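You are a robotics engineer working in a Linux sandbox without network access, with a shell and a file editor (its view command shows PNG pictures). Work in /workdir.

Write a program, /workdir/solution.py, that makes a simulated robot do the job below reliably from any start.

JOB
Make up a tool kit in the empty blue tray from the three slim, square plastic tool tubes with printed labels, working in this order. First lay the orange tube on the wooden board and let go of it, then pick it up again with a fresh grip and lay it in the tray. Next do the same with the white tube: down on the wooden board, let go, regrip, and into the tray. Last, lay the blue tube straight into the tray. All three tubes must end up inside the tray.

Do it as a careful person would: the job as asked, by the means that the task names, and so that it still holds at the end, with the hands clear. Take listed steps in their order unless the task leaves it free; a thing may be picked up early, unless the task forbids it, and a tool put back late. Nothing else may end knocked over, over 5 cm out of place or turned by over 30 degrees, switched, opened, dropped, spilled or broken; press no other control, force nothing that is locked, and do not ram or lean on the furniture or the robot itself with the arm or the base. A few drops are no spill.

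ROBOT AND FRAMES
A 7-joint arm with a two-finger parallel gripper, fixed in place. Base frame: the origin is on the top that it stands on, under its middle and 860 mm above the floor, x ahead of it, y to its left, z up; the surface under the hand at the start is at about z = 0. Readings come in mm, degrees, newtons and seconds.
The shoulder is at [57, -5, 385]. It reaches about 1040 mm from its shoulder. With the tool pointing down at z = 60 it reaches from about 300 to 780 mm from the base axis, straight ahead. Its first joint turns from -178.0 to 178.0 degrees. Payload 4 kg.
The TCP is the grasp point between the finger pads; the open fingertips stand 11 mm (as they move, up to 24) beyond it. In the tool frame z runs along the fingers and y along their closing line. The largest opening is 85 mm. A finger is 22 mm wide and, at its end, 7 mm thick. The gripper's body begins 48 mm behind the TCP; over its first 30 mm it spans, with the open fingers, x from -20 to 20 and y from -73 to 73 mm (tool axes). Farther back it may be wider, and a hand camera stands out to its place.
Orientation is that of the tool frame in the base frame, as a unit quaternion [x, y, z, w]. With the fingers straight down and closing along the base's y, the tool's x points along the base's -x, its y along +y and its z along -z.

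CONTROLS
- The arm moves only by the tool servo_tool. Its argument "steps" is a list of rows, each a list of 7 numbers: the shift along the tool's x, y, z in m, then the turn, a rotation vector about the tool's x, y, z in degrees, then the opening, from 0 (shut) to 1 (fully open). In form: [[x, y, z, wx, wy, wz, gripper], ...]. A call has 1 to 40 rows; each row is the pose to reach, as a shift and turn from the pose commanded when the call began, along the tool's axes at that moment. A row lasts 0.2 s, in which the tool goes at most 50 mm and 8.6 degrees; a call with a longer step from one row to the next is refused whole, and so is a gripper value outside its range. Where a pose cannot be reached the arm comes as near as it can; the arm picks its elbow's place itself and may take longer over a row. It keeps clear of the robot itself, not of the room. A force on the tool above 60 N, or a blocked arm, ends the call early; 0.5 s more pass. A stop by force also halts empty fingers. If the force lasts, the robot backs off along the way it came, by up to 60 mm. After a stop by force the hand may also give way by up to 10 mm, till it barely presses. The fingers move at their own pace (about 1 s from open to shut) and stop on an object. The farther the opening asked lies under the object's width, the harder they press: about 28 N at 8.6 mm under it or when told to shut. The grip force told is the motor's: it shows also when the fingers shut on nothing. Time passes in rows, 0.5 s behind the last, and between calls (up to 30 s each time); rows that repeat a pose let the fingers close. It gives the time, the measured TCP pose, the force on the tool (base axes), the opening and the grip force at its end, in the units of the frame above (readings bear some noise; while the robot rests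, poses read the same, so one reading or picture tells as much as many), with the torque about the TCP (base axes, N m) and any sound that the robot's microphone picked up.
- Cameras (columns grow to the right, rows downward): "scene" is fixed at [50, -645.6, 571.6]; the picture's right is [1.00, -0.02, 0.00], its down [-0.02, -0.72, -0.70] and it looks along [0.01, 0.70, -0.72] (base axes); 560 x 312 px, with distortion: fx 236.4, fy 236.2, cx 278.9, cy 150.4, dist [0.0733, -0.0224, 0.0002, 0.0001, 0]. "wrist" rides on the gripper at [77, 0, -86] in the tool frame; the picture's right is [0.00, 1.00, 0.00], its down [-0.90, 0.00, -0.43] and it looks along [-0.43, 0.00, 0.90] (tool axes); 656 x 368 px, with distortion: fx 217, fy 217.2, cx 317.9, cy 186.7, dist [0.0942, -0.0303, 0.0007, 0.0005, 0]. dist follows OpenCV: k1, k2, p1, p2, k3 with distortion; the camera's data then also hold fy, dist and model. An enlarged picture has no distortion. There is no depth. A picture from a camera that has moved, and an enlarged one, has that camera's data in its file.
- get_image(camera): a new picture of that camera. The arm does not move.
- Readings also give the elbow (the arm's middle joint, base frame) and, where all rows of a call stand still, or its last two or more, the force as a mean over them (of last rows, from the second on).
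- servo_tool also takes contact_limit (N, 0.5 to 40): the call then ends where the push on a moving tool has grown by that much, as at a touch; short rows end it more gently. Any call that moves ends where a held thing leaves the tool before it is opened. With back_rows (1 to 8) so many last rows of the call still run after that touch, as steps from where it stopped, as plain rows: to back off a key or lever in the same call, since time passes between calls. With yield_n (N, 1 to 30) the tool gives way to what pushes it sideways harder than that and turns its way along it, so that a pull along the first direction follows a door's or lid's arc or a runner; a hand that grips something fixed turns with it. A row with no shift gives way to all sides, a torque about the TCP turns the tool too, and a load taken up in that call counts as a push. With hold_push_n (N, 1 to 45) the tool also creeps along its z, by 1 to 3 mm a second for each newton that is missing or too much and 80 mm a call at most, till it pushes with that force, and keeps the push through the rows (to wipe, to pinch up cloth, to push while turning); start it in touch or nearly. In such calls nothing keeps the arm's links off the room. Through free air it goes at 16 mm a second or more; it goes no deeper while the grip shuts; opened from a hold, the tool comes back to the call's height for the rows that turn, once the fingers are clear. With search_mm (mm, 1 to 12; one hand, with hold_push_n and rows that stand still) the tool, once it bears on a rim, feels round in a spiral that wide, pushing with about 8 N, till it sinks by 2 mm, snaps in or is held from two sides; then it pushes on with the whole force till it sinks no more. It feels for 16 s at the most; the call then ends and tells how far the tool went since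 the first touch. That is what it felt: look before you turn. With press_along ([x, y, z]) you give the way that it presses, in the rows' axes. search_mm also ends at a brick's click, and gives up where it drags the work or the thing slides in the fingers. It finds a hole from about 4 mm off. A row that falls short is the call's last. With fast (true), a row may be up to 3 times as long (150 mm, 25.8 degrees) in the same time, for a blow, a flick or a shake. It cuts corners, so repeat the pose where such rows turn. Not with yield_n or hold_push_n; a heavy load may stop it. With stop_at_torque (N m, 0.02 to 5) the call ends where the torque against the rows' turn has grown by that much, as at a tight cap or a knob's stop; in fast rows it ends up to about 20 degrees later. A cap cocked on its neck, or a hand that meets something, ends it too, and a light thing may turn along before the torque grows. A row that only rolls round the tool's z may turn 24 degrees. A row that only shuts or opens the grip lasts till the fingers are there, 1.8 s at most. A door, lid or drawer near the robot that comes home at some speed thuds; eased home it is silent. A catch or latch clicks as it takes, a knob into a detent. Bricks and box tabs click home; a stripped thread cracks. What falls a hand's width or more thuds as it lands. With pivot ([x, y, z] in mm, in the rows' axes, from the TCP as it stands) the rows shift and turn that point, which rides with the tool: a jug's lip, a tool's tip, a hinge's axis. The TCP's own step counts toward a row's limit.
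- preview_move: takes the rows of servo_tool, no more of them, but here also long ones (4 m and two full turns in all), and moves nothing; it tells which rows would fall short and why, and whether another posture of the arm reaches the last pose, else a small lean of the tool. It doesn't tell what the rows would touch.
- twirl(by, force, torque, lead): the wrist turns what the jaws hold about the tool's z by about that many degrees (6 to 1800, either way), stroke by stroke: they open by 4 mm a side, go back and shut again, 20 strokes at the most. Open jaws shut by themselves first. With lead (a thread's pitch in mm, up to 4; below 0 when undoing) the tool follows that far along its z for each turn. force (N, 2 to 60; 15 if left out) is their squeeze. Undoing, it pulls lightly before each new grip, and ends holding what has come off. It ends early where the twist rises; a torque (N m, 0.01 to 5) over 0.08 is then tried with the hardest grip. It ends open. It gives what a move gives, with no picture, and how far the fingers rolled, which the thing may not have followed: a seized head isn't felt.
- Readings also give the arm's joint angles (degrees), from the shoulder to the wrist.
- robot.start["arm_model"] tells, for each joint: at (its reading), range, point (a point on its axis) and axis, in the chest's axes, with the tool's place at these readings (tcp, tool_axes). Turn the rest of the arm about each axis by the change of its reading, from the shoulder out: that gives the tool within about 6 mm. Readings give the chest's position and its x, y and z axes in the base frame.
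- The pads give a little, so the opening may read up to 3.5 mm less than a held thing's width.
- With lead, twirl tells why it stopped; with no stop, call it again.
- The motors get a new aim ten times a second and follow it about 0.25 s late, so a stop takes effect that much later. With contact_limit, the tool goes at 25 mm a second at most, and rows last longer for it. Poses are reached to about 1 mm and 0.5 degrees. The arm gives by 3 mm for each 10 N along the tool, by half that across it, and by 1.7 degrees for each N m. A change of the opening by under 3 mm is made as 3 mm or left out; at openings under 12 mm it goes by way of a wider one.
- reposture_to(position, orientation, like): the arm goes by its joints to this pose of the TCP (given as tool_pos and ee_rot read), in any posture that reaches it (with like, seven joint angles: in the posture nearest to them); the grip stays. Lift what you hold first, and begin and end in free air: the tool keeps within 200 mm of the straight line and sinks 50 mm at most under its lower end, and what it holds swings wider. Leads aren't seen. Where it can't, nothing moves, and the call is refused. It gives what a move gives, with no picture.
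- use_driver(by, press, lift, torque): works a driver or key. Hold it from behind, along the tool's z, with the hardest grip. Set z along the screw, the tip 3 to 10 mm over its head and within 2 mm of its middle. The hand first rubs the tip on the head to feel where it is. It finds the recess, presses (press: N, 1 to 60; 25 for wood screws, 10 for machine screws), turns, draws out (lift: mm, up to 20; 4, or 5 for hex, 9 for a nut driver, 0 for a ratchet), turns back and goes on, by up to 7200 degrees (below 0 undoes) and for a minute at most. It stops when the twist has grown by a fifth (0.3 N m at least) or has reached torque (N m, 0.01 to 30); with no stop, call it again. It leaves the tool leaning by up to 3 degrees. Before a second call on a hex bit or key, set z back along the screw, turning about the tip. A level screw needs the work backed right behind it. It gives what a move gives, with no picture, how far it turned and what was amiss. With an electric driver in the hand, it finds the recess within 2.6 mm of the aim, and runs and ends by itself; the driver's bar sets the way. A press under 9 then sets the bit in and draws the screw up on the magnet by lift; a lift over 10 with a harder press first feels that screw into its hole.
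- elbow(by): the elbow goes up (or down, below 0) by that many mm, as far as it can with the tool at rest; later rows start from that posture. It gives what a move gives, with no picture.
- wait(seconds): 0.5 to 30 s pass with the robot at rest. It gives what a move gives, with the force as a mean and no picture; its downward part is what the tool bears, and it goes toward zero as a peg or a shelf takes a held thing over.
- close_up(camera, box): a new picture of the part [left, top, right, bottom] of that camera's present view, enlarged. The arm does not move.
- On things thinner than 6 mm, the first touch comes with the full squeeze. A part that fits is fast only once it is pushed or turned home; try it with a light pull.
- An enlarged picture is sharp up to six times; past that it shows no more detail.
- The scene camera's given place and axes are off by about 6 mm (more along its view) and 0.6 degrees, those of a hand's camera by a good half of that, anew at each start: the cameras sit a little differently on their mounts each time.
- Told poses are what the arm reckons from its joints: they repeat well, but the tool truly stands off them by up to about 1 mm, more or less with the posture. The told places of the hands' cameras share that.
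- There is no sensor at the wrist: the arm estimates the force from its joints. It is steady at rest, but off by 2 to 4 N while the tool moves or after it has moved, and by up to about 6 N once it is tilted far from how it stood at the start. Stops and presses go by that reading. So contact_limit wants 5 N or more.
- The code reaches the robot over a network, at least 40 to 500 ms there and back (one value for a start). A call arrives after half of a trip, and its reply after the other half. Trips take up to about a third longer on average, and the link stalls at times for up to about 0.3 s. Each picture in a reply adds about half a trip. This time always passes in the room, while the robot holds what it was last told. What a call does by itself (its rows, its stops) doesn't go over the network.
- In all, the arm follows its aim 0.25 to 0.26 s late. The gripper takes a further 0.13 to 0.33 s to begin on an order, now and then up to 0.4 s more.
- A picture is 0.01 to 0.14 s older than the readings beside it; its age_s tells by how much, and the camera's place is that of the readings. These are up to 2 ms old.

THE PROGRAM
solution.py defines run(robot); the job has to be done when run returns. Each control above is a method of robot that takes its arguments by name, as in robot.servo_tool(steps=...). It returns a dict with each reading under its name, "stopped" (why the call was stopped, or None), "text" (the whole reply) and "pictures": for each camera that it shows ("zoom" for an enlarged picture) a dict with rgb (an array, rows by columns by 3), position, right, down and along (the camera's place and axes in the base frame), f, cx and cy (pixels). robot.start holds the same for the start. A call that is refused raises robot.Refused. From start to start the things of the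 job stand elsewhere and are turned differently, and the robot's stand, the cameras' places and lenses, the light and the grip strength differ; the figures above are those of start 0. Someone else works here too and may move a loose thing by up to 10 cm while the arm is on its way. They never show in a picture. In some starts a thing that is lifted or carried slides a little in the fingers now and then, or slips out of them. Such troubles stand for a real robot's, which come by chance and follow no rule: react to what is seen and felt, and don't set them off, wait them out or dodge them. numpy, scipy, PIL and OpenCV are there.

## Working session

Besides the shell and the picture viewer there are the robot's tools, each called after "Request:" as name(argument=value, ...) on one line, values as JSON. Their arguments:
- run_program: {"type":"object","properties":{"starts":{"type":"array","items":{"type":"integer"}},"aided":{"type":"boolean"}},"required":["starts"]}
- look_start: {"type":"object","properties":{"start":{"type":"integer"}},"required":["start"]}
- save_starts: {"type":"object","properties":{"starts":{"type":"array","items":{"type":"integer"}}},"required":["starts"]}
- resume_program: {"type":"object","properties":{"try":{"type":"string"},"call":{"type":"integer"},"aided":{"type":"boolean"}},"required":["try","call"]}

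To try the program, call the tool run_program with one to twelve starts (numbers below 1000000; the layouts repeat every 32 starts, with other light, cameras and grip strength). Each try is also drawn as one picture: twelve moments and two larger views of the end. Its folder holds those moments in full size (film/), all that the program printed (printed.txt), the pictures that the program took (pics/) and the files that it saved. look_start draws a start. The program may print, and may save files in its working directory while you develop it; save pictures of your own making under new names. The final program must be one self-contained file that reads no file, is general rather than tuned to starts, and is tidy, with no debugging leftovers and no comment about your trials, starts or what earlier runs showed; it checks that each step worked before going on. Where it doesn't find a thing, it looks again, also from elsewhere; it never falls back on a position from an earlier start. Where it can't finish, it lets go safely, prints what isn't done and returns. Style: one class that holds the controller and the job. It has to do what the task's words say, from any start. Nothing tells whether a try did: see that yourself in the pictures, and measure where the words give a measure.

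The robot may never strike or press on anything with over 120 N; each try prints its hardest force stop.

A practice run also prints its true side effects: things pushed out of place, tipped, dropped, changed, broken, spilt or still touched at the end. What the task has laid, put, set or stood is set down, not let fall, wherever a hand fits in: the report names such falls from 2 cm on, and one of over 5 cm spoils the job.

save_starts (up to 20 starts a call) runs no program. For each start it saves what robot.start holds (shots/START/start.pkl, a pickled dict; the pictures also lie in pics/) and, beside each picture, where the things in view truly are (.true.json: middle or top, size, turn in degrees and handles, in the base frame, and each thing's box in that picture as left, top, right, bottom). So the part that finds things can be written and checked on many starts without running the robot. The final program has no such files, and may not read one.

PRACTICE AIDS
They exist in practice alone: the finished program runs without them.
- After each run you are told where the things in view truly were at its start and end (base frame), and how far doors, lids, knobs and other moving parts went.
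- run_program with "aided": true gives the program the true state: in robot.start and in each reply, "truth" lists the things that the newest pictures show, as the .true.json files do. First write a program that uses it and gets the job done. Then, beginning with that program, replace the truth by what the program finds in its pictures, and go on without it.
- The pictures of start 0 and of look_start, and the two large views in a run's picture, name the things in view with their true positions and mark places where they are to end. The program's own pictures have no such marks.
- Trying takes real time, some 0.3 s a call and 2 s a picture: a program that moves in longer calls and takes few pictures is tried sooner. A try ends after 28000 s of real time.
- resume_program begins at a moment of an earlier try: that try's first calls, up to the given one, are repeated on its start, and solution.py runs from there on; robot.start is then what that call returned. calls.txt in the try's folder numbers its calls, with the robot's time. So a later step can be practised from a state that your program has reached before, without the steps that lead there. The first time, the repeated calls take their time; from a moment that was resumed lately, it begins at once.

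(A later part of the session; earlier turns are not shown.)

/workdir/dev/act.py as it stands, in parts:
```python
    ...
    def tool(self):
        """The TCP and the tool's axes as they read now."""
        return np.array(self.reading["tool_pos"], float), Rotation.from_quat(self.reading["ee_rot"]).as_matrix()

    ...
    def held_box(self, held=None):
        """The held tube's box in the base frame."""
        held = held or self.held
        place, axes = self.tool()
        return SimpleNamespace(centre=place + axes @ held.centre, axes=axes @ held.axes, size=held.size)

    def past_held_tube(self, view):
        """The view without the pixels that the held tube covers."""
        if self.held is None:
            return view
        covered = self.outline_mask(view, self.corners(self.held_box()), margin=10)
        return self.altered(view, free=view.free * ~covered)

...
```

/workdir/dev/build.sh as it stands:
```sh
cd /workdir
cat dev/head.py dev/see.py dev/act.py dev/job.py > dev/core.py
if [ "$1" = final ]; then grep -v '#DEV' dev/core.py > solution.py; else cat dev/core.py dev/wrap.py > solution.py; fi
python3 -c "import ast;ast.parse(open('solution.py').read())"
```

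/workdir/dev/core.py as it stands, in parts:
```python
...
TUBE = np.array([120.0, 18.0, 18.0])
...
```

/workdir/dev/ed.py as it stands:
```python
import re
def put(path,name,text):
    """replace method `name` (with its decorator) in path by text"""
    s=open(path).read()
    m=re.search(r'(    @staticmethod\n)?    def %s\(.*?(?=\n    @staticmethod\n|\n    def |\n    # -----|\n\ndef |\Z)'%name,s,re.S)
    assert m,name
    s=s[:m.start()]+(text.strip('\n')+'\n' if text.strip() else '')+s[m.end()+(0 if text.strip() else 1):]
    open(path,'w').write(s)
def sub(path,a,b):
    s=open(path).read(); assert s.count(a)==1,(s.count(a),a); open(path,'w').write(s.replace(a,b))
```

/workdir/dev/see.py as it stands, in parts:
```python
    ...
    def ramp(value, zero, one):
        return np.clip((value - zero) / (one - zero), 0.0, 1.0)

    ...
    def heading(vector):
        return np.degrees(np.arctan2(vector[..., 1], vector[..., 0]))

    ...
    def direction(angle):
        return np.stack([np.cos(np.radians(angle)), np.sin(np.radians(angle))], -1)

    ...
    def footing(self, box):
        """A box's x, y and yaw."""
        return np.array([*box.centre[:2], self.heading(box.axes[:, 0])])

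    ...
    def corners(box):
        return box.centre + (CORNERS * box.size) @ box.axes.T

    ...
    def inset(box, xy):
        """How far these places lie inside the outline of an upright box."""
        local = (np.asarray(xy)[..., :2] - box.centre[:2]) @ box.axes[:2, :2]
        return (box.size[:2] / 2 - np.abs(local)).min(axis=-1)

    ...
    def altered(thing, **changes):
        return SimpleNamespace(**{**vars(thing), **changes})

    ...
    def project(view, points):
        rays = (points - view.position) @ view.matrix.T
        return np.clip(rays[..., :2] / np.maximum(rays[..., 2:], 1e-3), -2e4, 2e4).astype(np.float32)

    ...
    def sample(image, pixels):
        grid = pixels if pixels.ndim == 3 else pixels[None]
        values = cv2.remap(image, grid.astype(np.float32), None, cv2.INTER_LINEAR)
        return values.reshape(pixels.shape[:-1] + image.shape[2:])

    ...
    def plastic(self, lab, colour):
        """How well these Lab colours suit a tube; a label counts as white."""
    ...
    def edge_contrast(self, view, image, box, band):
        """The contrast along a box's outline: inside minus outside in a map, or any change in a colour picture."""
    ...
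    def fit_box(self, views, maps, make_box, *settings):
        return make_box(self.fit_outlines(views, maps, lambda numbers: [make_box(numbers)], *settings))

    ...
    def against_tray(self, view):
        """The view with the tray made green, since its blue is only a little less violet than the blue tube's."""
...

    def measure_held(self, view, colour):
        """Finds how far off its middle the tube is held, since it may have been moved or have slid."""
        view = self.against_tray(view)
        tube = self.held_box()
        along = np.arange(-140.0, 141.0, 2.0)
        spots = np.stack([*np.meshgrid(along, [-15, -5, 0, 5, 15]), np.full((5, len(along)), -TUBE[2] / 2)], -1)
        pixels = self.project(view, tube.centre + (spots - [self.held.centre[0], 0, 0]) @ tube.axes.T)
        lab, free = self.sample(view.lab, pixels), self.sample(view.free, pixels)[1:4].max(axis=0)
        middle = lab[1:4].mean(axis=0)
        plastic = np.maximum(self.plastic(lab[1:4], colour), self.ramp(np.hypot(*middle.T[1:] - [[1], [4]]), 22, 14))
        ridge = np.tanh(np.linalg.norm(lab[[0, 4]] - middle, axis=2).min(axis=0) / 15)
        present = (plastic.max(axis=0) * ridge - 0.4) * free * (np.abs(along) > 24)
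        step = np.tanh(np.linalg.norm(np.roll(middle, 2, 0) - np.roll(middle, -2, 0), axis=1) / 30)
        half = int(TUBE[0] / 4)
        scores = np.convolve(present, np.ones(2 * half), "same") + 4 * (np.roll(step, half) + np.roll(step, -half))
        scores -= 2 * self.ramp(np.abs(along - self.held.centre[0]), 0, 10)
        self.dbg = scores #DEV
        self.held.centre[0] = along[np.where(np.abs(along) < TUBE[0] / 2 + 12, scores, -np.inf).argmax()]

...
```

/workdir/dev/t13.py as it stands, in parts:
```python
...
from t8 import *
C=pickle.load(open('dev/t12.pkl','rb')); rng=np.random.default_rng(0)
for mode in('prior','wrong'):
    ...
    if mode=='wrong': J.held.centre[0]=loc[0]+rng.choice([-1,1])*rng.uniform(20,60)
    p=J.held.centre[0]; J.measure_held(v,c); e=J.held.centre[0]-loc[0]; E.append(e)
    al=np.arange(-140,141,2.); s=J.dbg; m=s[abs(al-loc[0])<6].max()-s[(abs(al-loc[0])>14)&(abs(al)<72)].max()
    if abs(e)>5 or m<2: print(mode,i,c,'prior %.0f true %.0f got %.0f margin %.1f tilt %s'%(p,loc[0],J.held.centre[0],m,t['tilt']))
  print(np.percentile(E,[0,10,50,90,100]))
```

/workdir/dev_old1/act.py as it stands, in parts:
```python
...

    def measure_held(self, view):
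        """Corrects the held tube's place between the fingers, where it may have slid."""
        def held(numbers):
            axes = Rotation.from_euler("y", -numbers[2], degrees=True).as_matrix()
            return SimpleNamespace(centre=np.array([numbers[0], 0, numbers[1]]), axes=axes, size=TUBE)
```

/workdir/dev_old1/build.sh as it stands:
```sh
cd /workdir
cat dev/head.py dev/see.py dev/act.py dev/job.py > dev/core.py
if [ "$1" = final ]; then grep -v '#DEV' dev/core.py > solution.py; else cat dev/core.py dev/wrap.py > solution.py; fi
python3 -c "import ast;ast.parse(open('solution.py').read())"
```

```bash
cd /workdir && cat > dev/t14.py <<'E'
import sys; sys.path.insert(0,'dev')
from t8 import *
C=pickle.load(open('dev/t12.pkl','rb'))
sh=np.arange(-70,71,2.); R=[]
for i,J,v,c,loc,t in C:
    v=J.against_tray(v); F=[]
    for s in sh:
      G=[]
      for pitch in(-10,0,10):
        ax=Rotation.from_euler('y',pitch,degrees=True).as_matrix()
        b=J.held_box(N(centre=np.array([0,0,J.held.centre[2]])+s*ax[:,0],axes=ax,size=TUBE))
        e=J.edge_contrast(v,v.lab,b,3)
        spots=np.array([[x,y,-0.5] for x in np.linspace(-.47,.47,24) for y in(-.3,0,.3)])
        px=J.project(v,b.centre+(spots*b.size)@b.axes.T); lab=J.sample(v.lab,px); fr=J.sample(v.free,px)
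        own=np.maximum(J.plastic(lab,c),J.ramp(np.hypot(lab[:,1]-1,lab[:,2]-4),22,14))
        fill=np.maximum(own,1-fr).reshape(-1,3).max(1).mean()
        axis=(px[-2]-px[1])/np.linalg.norm(px[-2]-px[1]); ends=[]
        for way in(axis,-axis):
            f=e.weights*(e.normals@way>0.7); ends.append(f@e.contrast/max(f.sum(),1e-6))
        G.append([e.total,e.seen,fill,*ends])
      F.append(G)
    R.append((i,c,loc,np.array(F)))
pickle.dump(R,open('dev/t14.pkl','wb'))
E
python3 dev/t14.py; cat > dev/t15.py <<'E'
import pickle,numpy as np
R=pickle.load(open('dev/t14.pkl','rb')); sh=np.arange(-70,71,2.)
for name,f in dict(tot=lambda F:F[...,0],norm=lambda F:F[...,0]/F[...,1],nf=lambda F:F[...,0]/F[...,1]+F[...,2],mix=lambda F:F[...,0]+0.6*(1-F[...,1])+F[...,2],ends=lambda F:F[...,0]+0.6*(1-F[...,1])+F[...,2]+0.15*(F[...,3]+F[...,4])).items():
  for pit in(0,1):
    E=[];M=[]
    for i,c,loc,F in R:
        s=f(F); s=(s-[0.04,0,0.04]).max(1) if pit else s[:,1]
        E.append(sh[s.argmax()]-loc[0]); M.append((s[abs(sh-loc[0])<6].max()-s[abs(sh-loc[0])>14].max(),i[4:]))
    print(name,pit,np.percentile(E,[0,10,50,90,100]).round(1),[('%.2f'%m,i) for m,i in sorted(M)[:5]],'%.2f'%np.median([m for m,i in M]))
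E
python3 dev/t15.py
```

```text
tot 0 [-4.4 -2.7 -1.1  0.1 37.1] [('-0.02', '38:26'), ('-0.01', '55:28'), ('0.02', '40:14'), ('0.04', '48:30'), ('0.04', '53:24')] 0.18
tot 1 [-4.9 -2.8 -1.1  0.1 37.1] [('-0.01', '55:28'), ('-0.01', '38:26'), ('0.01', '40:14'), ('0.02', '7:21'), ('0.04', '48:30')] 0.12
norm 0 [-74.   -3.   -1.6  -0.1  75.1] [('-0.00', '7:12'), ('0.02', '34:22'), ('0.03', '9:21'), ('0.06', '33:29'), ('0.08', '3:11')] nan
norm 1 [-74.   -3.2  -1.6   0.   75.1] [('-0.00', '7:12'), ('-0.00', '7:21'), ('0.01', '33:29'), ('0.01', '36:22'), ('0.01', '32:22')] nan
nf 0 [-74.   -3.4  -1.1   0.2   1.8] [('-0.13', '9:21'), ('-0.00', '7:12'), ('0.09', '34:22'), ('0.10', '3:11'), ('0.12', '9:22')] nan
nf 1 [-74.   -9.1  -1.1   0.2   1.8] [('-0.13', '9:21'), ('-0.04', '7:21'), ('-0.03', '36:22'), ('-0.00', '7:12'), ('0.01', '36:8')] nan
mix 0 [-36.2  -2.7  -0.9   0.3   7.1] [('-0.10', '9:21'), ('-0.00', '37:22'), ('0.02', '55:28'), ('0.02', '38:26'), ('0.03', '7:12')] 0.26
mix 1 [-36.2  -8.8  -1.    0.3   1.8] [('-0.10', '9:21'), ('-0.03', '7:21'), ('-0.02', '38:26'), ('-0.01', '34:22'), ('-0.01', '9:22')] 0.10
ends 0 [-16.   -2.3  -0.9   0.3   7.1] [('-0.02', '37:22'), ('0.01', '55:28'), ('0.04', '38:26'), ('0.04', '7:12'), ('0.05', '9:21')] 0.41
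ends 1 [-16.   -3.4  -1.    0.2   2.3] [('-0.04', '7:21'), ('-0.02', '37:22'), ('-0.01', '36:22'), ('0.00', '9:21'), ('0.00', '32:8')] 0.15/workdir/dev/t15.py:3: RuntimeWarning: invalid value encountered in divide
  for name,f in dict(tot=lambda F:F[...,0],norm=lambda F:F[...,0]/F[...,1],nf=lambda F:F[...,0]/F[...,1]+F[...,2],mix=lambda F:F[...,0]+0.6*(1-F[...,1])+F[...,2],ends=lambda F:F[...,0]+0.6*(1-F[...,1])+F[...,2]+0.15*(F[...,3]+F[...,4])).items():
```

```bash
cd /workdir && grep -h "TEXT" runs/009_*/log.txt | cut -c1-330 | head -20; grep -h -B1 -A3 "still_h" runs/009_*/log.txt | head; grep -h "set_opening \[6" runs/009_*/log.txt | awk '{print $7}' | sort -n | uniq -c
```

```text
 130.8 move [[ 393. -333.  122.   31.    0.    0.]] -> False now [ 393.1 -332.8   92.6   31.3    0.1   -0.1] F[-1.4, 2.6, -0.5] open 6.4 g0 stopped in row 5: the held thing left the tool; the commanded pose is  inhand [ 1.2  1.8 83.6] tilt 0 j[-35.  48.  15. 102. -21.  33.  50.] TEXT time: 130.8 | tool_pos: [393.1, -332.8, 92.6]
 157.9 move [[ 391. -336.  123.   25.    0.    0.]] -> False now [ 390.7 -337.3  123.1   25.1    0.    -0. ] F[-1.9, 0.8, 0.4] open 6.4 g0 stopped in row 8: the held thing left the tool; the commanded pose is  inhand [  1.1 -26.4 114.1] tilt 90 j[-35.  44.  17. 102. -20.  37.  42.] TEXT time: 157.9 | tool_pos: [390.7, -337.3, 12
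 171.2 move [[ 398. -314.  122.   16.    0.    0.]] -> False now [ 397.2 -314.8  119.6   15.7    0.1   -0.1] F[-2.8, 1.6, 0.0] open 6.1 g0 stopped in row 6: the held thing left the tool; the commanded pose is  inhand [  2.7  32.3 110.7] tilt 180 j[-32.  44.  18. 104. -21.  35.  35.] TEXT time: 171.2 | tool_pos: [397.2, -314.8, 1
  87.9 move [[404.  74. 152.  80.   0.   0.]] -> False now [404.2  73.2 152.5  79.9  -0.    0.2] F[-0.1, 3.1, 0.6] open 6.1 g0 stopped in row 8: the held thing left the tool; the commanded pose is  inhand [  7.8  -8.9 113.5] tilt 0 j[ -5.  33. -23. 123.  26.  28.  54.] TEXT time: 87.9 | tool_pos: [404.2, 73.2, 152.5] | ee_rot: [
  49.0 move [[  63.  553.  122. -115.    0.    0.]] -> False now [  63.7  552.6  120.8 -115.2   -0.1    0. ] F[-1.6, 0.2, -2.8] open 6.2 g0 stopped in row 6: the held thing left the tool; the commanded pose is  inhand [ -7.7  24.4 111.8] tilt 90 j[  79.   53.  -19.   83.   20.   48. -130.] TEXT time: 49.0 | tool_pos: [63.7, 552.
  97.8 move [[630. 319. 120.  27.   0.   0.]] -> False now [478.8 113.5 141.7  60.3  -0.2   0. ] F[-0.8, -0.2, 0.4] open 6.0 g0 stopped in row 6: the held thing left the tool; the commanded pose is  inhand [-38.9   7.5 102.7] tilt 0 j[  5.  40. -14. 108.  16.  34.  46.] TEXT time: 97.8 | tool_pos: [478.8, 113.5, 141.7] | ee_rot:
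 250.7 move [[ 664. -231.  121.   -3.    0.    0.]] -> False now [ 663.5 -231.6  117.3   -2.9   -0.1   -0.1] F[0.3, 0.1, -0.6] open 6.9 g0 stopped in row 6: the held thing left the tool; the commanded pose is  inhand [  0.3  11.1 108.3] tilt 0 j[-19.  62.   5.  57.  -5.  61.   0.] TEXT time: 250.7 | tool_pos: [663.5, -231.6, 117
  87.1 move [[406.  84. 152.  79.   0.   0.]] -> False now [405.7  84.6 142.8  79.3   0.2  -0.2] F[0.0, 1.1, -0.5] open 6.7 g0 stopped in row 6: the held thing left the tool; the commanded pose is  inhand [ 13.9  -0.4 103.7] tilt 0 j[ -2.  35. -21. 123.  28.  27.  52.] TEXT time: 87.1 | tool_pos: [405.7, 84.6, 142.8] | ee_rot: [
 104.0 move [[550. 349. 120.  49.   0.   0.]] -> False now [550.3 349.  120.5  48.4   0.4  -0.3] F[0.1, 0.4, 1.0] open 6.7 g0 stopped in row 14: the held thing left the tool; the commanded pose is inhand [  8.5  18.2 107.6] tilt 180 j[ 26.  58. -19.  70.  21.  55.  35.] TEXT time: 104.0 | tool_pos: [550.3, 349.0, 120.5] | ee_rot
      1 6.1
      1 6.3
      1 6.7
      5 17.8
     29 17.9
     34 18.0
      1 19.1
```

```bash
cd /workdir && cat > /tmp/e.py <<'E'
import sys; sys.path.insert(0,'dev')
from ed import *
put('dev/see.py','measure_held','''
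    def measure_held(self, view):
        """Finds how far off its middle the tube is held, since it may have been moved or have slid."""
        view = self.against_tray(view)
        spots = TUBE * [[x, y, -0.5] for x in np.linspace(-0.47, 0.47, 24) for y in (-0.3, 0, 0.3)]

        def fit(held):
            box = self.held_box(held)
            edge = self.edge_contrast(view, view.lab, box, 3)
            pixels = self.project(view, box.centre + spots @ box.axes.T)
            lab = self.sample(view.lab, pixels)
            grey = self.ramp(np.linalg.norm(lab[:, 1:] - [1, 4], axis=1), 22, 14)
            filled = np.max([self.plastic(lab, held.colour), grey, 1 - self.sample(view.free, pixels)], axis=0)
            unchanged = self.ramp(abs(held.centre[0] - self.held.centre[0]), 20, 4)
            return edge.total - 0.6 * edge.seen + filled.reshape(-1, 3).max(axis=1).mean() + 0.15 * unchanged

        shifts = np.arange(-70, 71, 2) - self.held.centre[0]
        self.held = max((self.altered(self.held, centre=self.held.centre + shift * self.held.axes[:, 0])
                         for shift in shifts), key=fit)
''')
sub('dev/t13.py','p=J.held.centre[0]; J.measure_held(v,c)','J.held.colour=c; p=J.held.centre[0]; J.measure_held(v)')
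sub('dev/t13.py',"    al=np.arange(-140,141,2.); s=J.dbg; m=s[abs(al-loc[0])<6].max()-s[(abs(al-loc[0])>14)&(abs(al)<72)].max()\n","    m=9\n")
E
python3 /tmp/e.py; sh dev/build.sh; time python3 dev/t13.py
cat > dev/t16.py <<'E'
import sys; sys.path.insert(0,'dev')
from t8 import *
C=pickle.load(open('dev/t12.pkl','rb')); rng=np.random.default_rng(0)
np.set_printoptions(precision=2)
for goal in('tray','board'):
  T=[];W=[]
  for i,J,v,c,loc,t in C:
    slab=getattr(J,goal); cm=J.tray_blue if goal=='tray' else J.wood
    if J.inset(slab,v.tool[0])<0 or v.tool[0][2]>150: continue
    v=J.past_held_tube(v); im=cm(v).astype(np.float32)
    def refit(s):
        b=J.fit_box([v],[im],lambda p:J.box(p[0],p[1],0,p[2],s.size),J.footing(s),np.array([4,4,1.5]),(8,3),0.001)
        e=J.edge_contrast(v,im,b,6); return b,e.total/max(e.seen,0.1),e.seen
    b0,s0,n0=refit(slab); T.append((s0,n0,np.linalg.norm(b0.centre-slab.centre)))
    for k in range(8):
        d=J.direction(J.heading(slab.axes[:,0])+(rng.uniform(0,360) if k>1 else 180*k))*rng.uniform(30,100)
        b,s,n=refit(J.box(*(slab.centre[:2]+d),0,J.heading(slab.axes[:,0])+(rng.normal()*8 if k%2 else 0),slab.size))
        err=np.abs(J.corners(b)-J.corners(b0)).max()
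        if err>8: W.append((s,n,err))
  T=np.array(T);W=np.array(W)
  print(goal,len(T),'true score',np.percentile(T[:,0],[0,10,50]),'seen',np.percentile(T[:,1],[0,10,50]),'shift',np.percentile(T[:,2],[50,90,100]))
  print('  wrong',len(W),np.percentile(W[:,0],[50,75,90,97,100]));print(W[np.argsort(-W[:,0])[:10]])
E
python3 dev/t16.py
```

```text
prior 009_38:26 blue prior -1 true -5 got 2 margin 9.0 tilt 2
[-3.4 -2.3 -0.8  0.3  7.1]
wrong 008_9:21 blue prior -43 true -2 got -38 margin 9.0 tilt 12
wrong 009_37:22 blue prior -34 true 4 got -30 margin 9.0 tilt 0
wrong 009_38:26 blue prior 27 true -5 got 2 margin 9.0 tilt 2
[-36.2  -2.7  -0.9   0.3   7.1]
tray 44 true score [0.79 0.93 1.  ] seen [0.31 0.36 0.44] shift [ 4.23  6.94 10.36]
  wrong 349 [0.11 0.55 0.78 0.93 1.  ]
[[ 1.    0.36 44.38]
 [ 1.    0.42 27.31]
 [ 1.    0.32 16.42]
 [ 1.    0.4  27.88]
 [ 0.99  0.46 50.5 ]
 [ 0.99  0.42 40.28]
 [ 0.99  0.42 40.34]
 [ 0.98  0.4  39.19]
 [ 0.97  0.47 55.88]
 [ 0.97  0.44 31.91]]
board 29 true score [0.59 0.69 0.74] seen [0.31 0.34 0.4 ] shift [ 6.06 10.12 12.43]
  wrong 231 [0.11 0.33 0.46 0.58 0.73]
[[ 0.73  0.32 38.6 ]
 [ 0.73  0.48  8.63]
 [ 0.64  0.35 18.96]
 [ 0.64  0.31 80.94]
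 [ 0.63  0.36 92.69]
 [ 0.6   0.26 70.53]
 [ 0.59  0.27 60.78]
 [ 0.58  0.27 70.73]
 [ 0.56  0.36 63.78]
 [ 0.55  0.31 24.09]]
real	0m5.854s
user	0m4.169s
sys	0m1.375s
```

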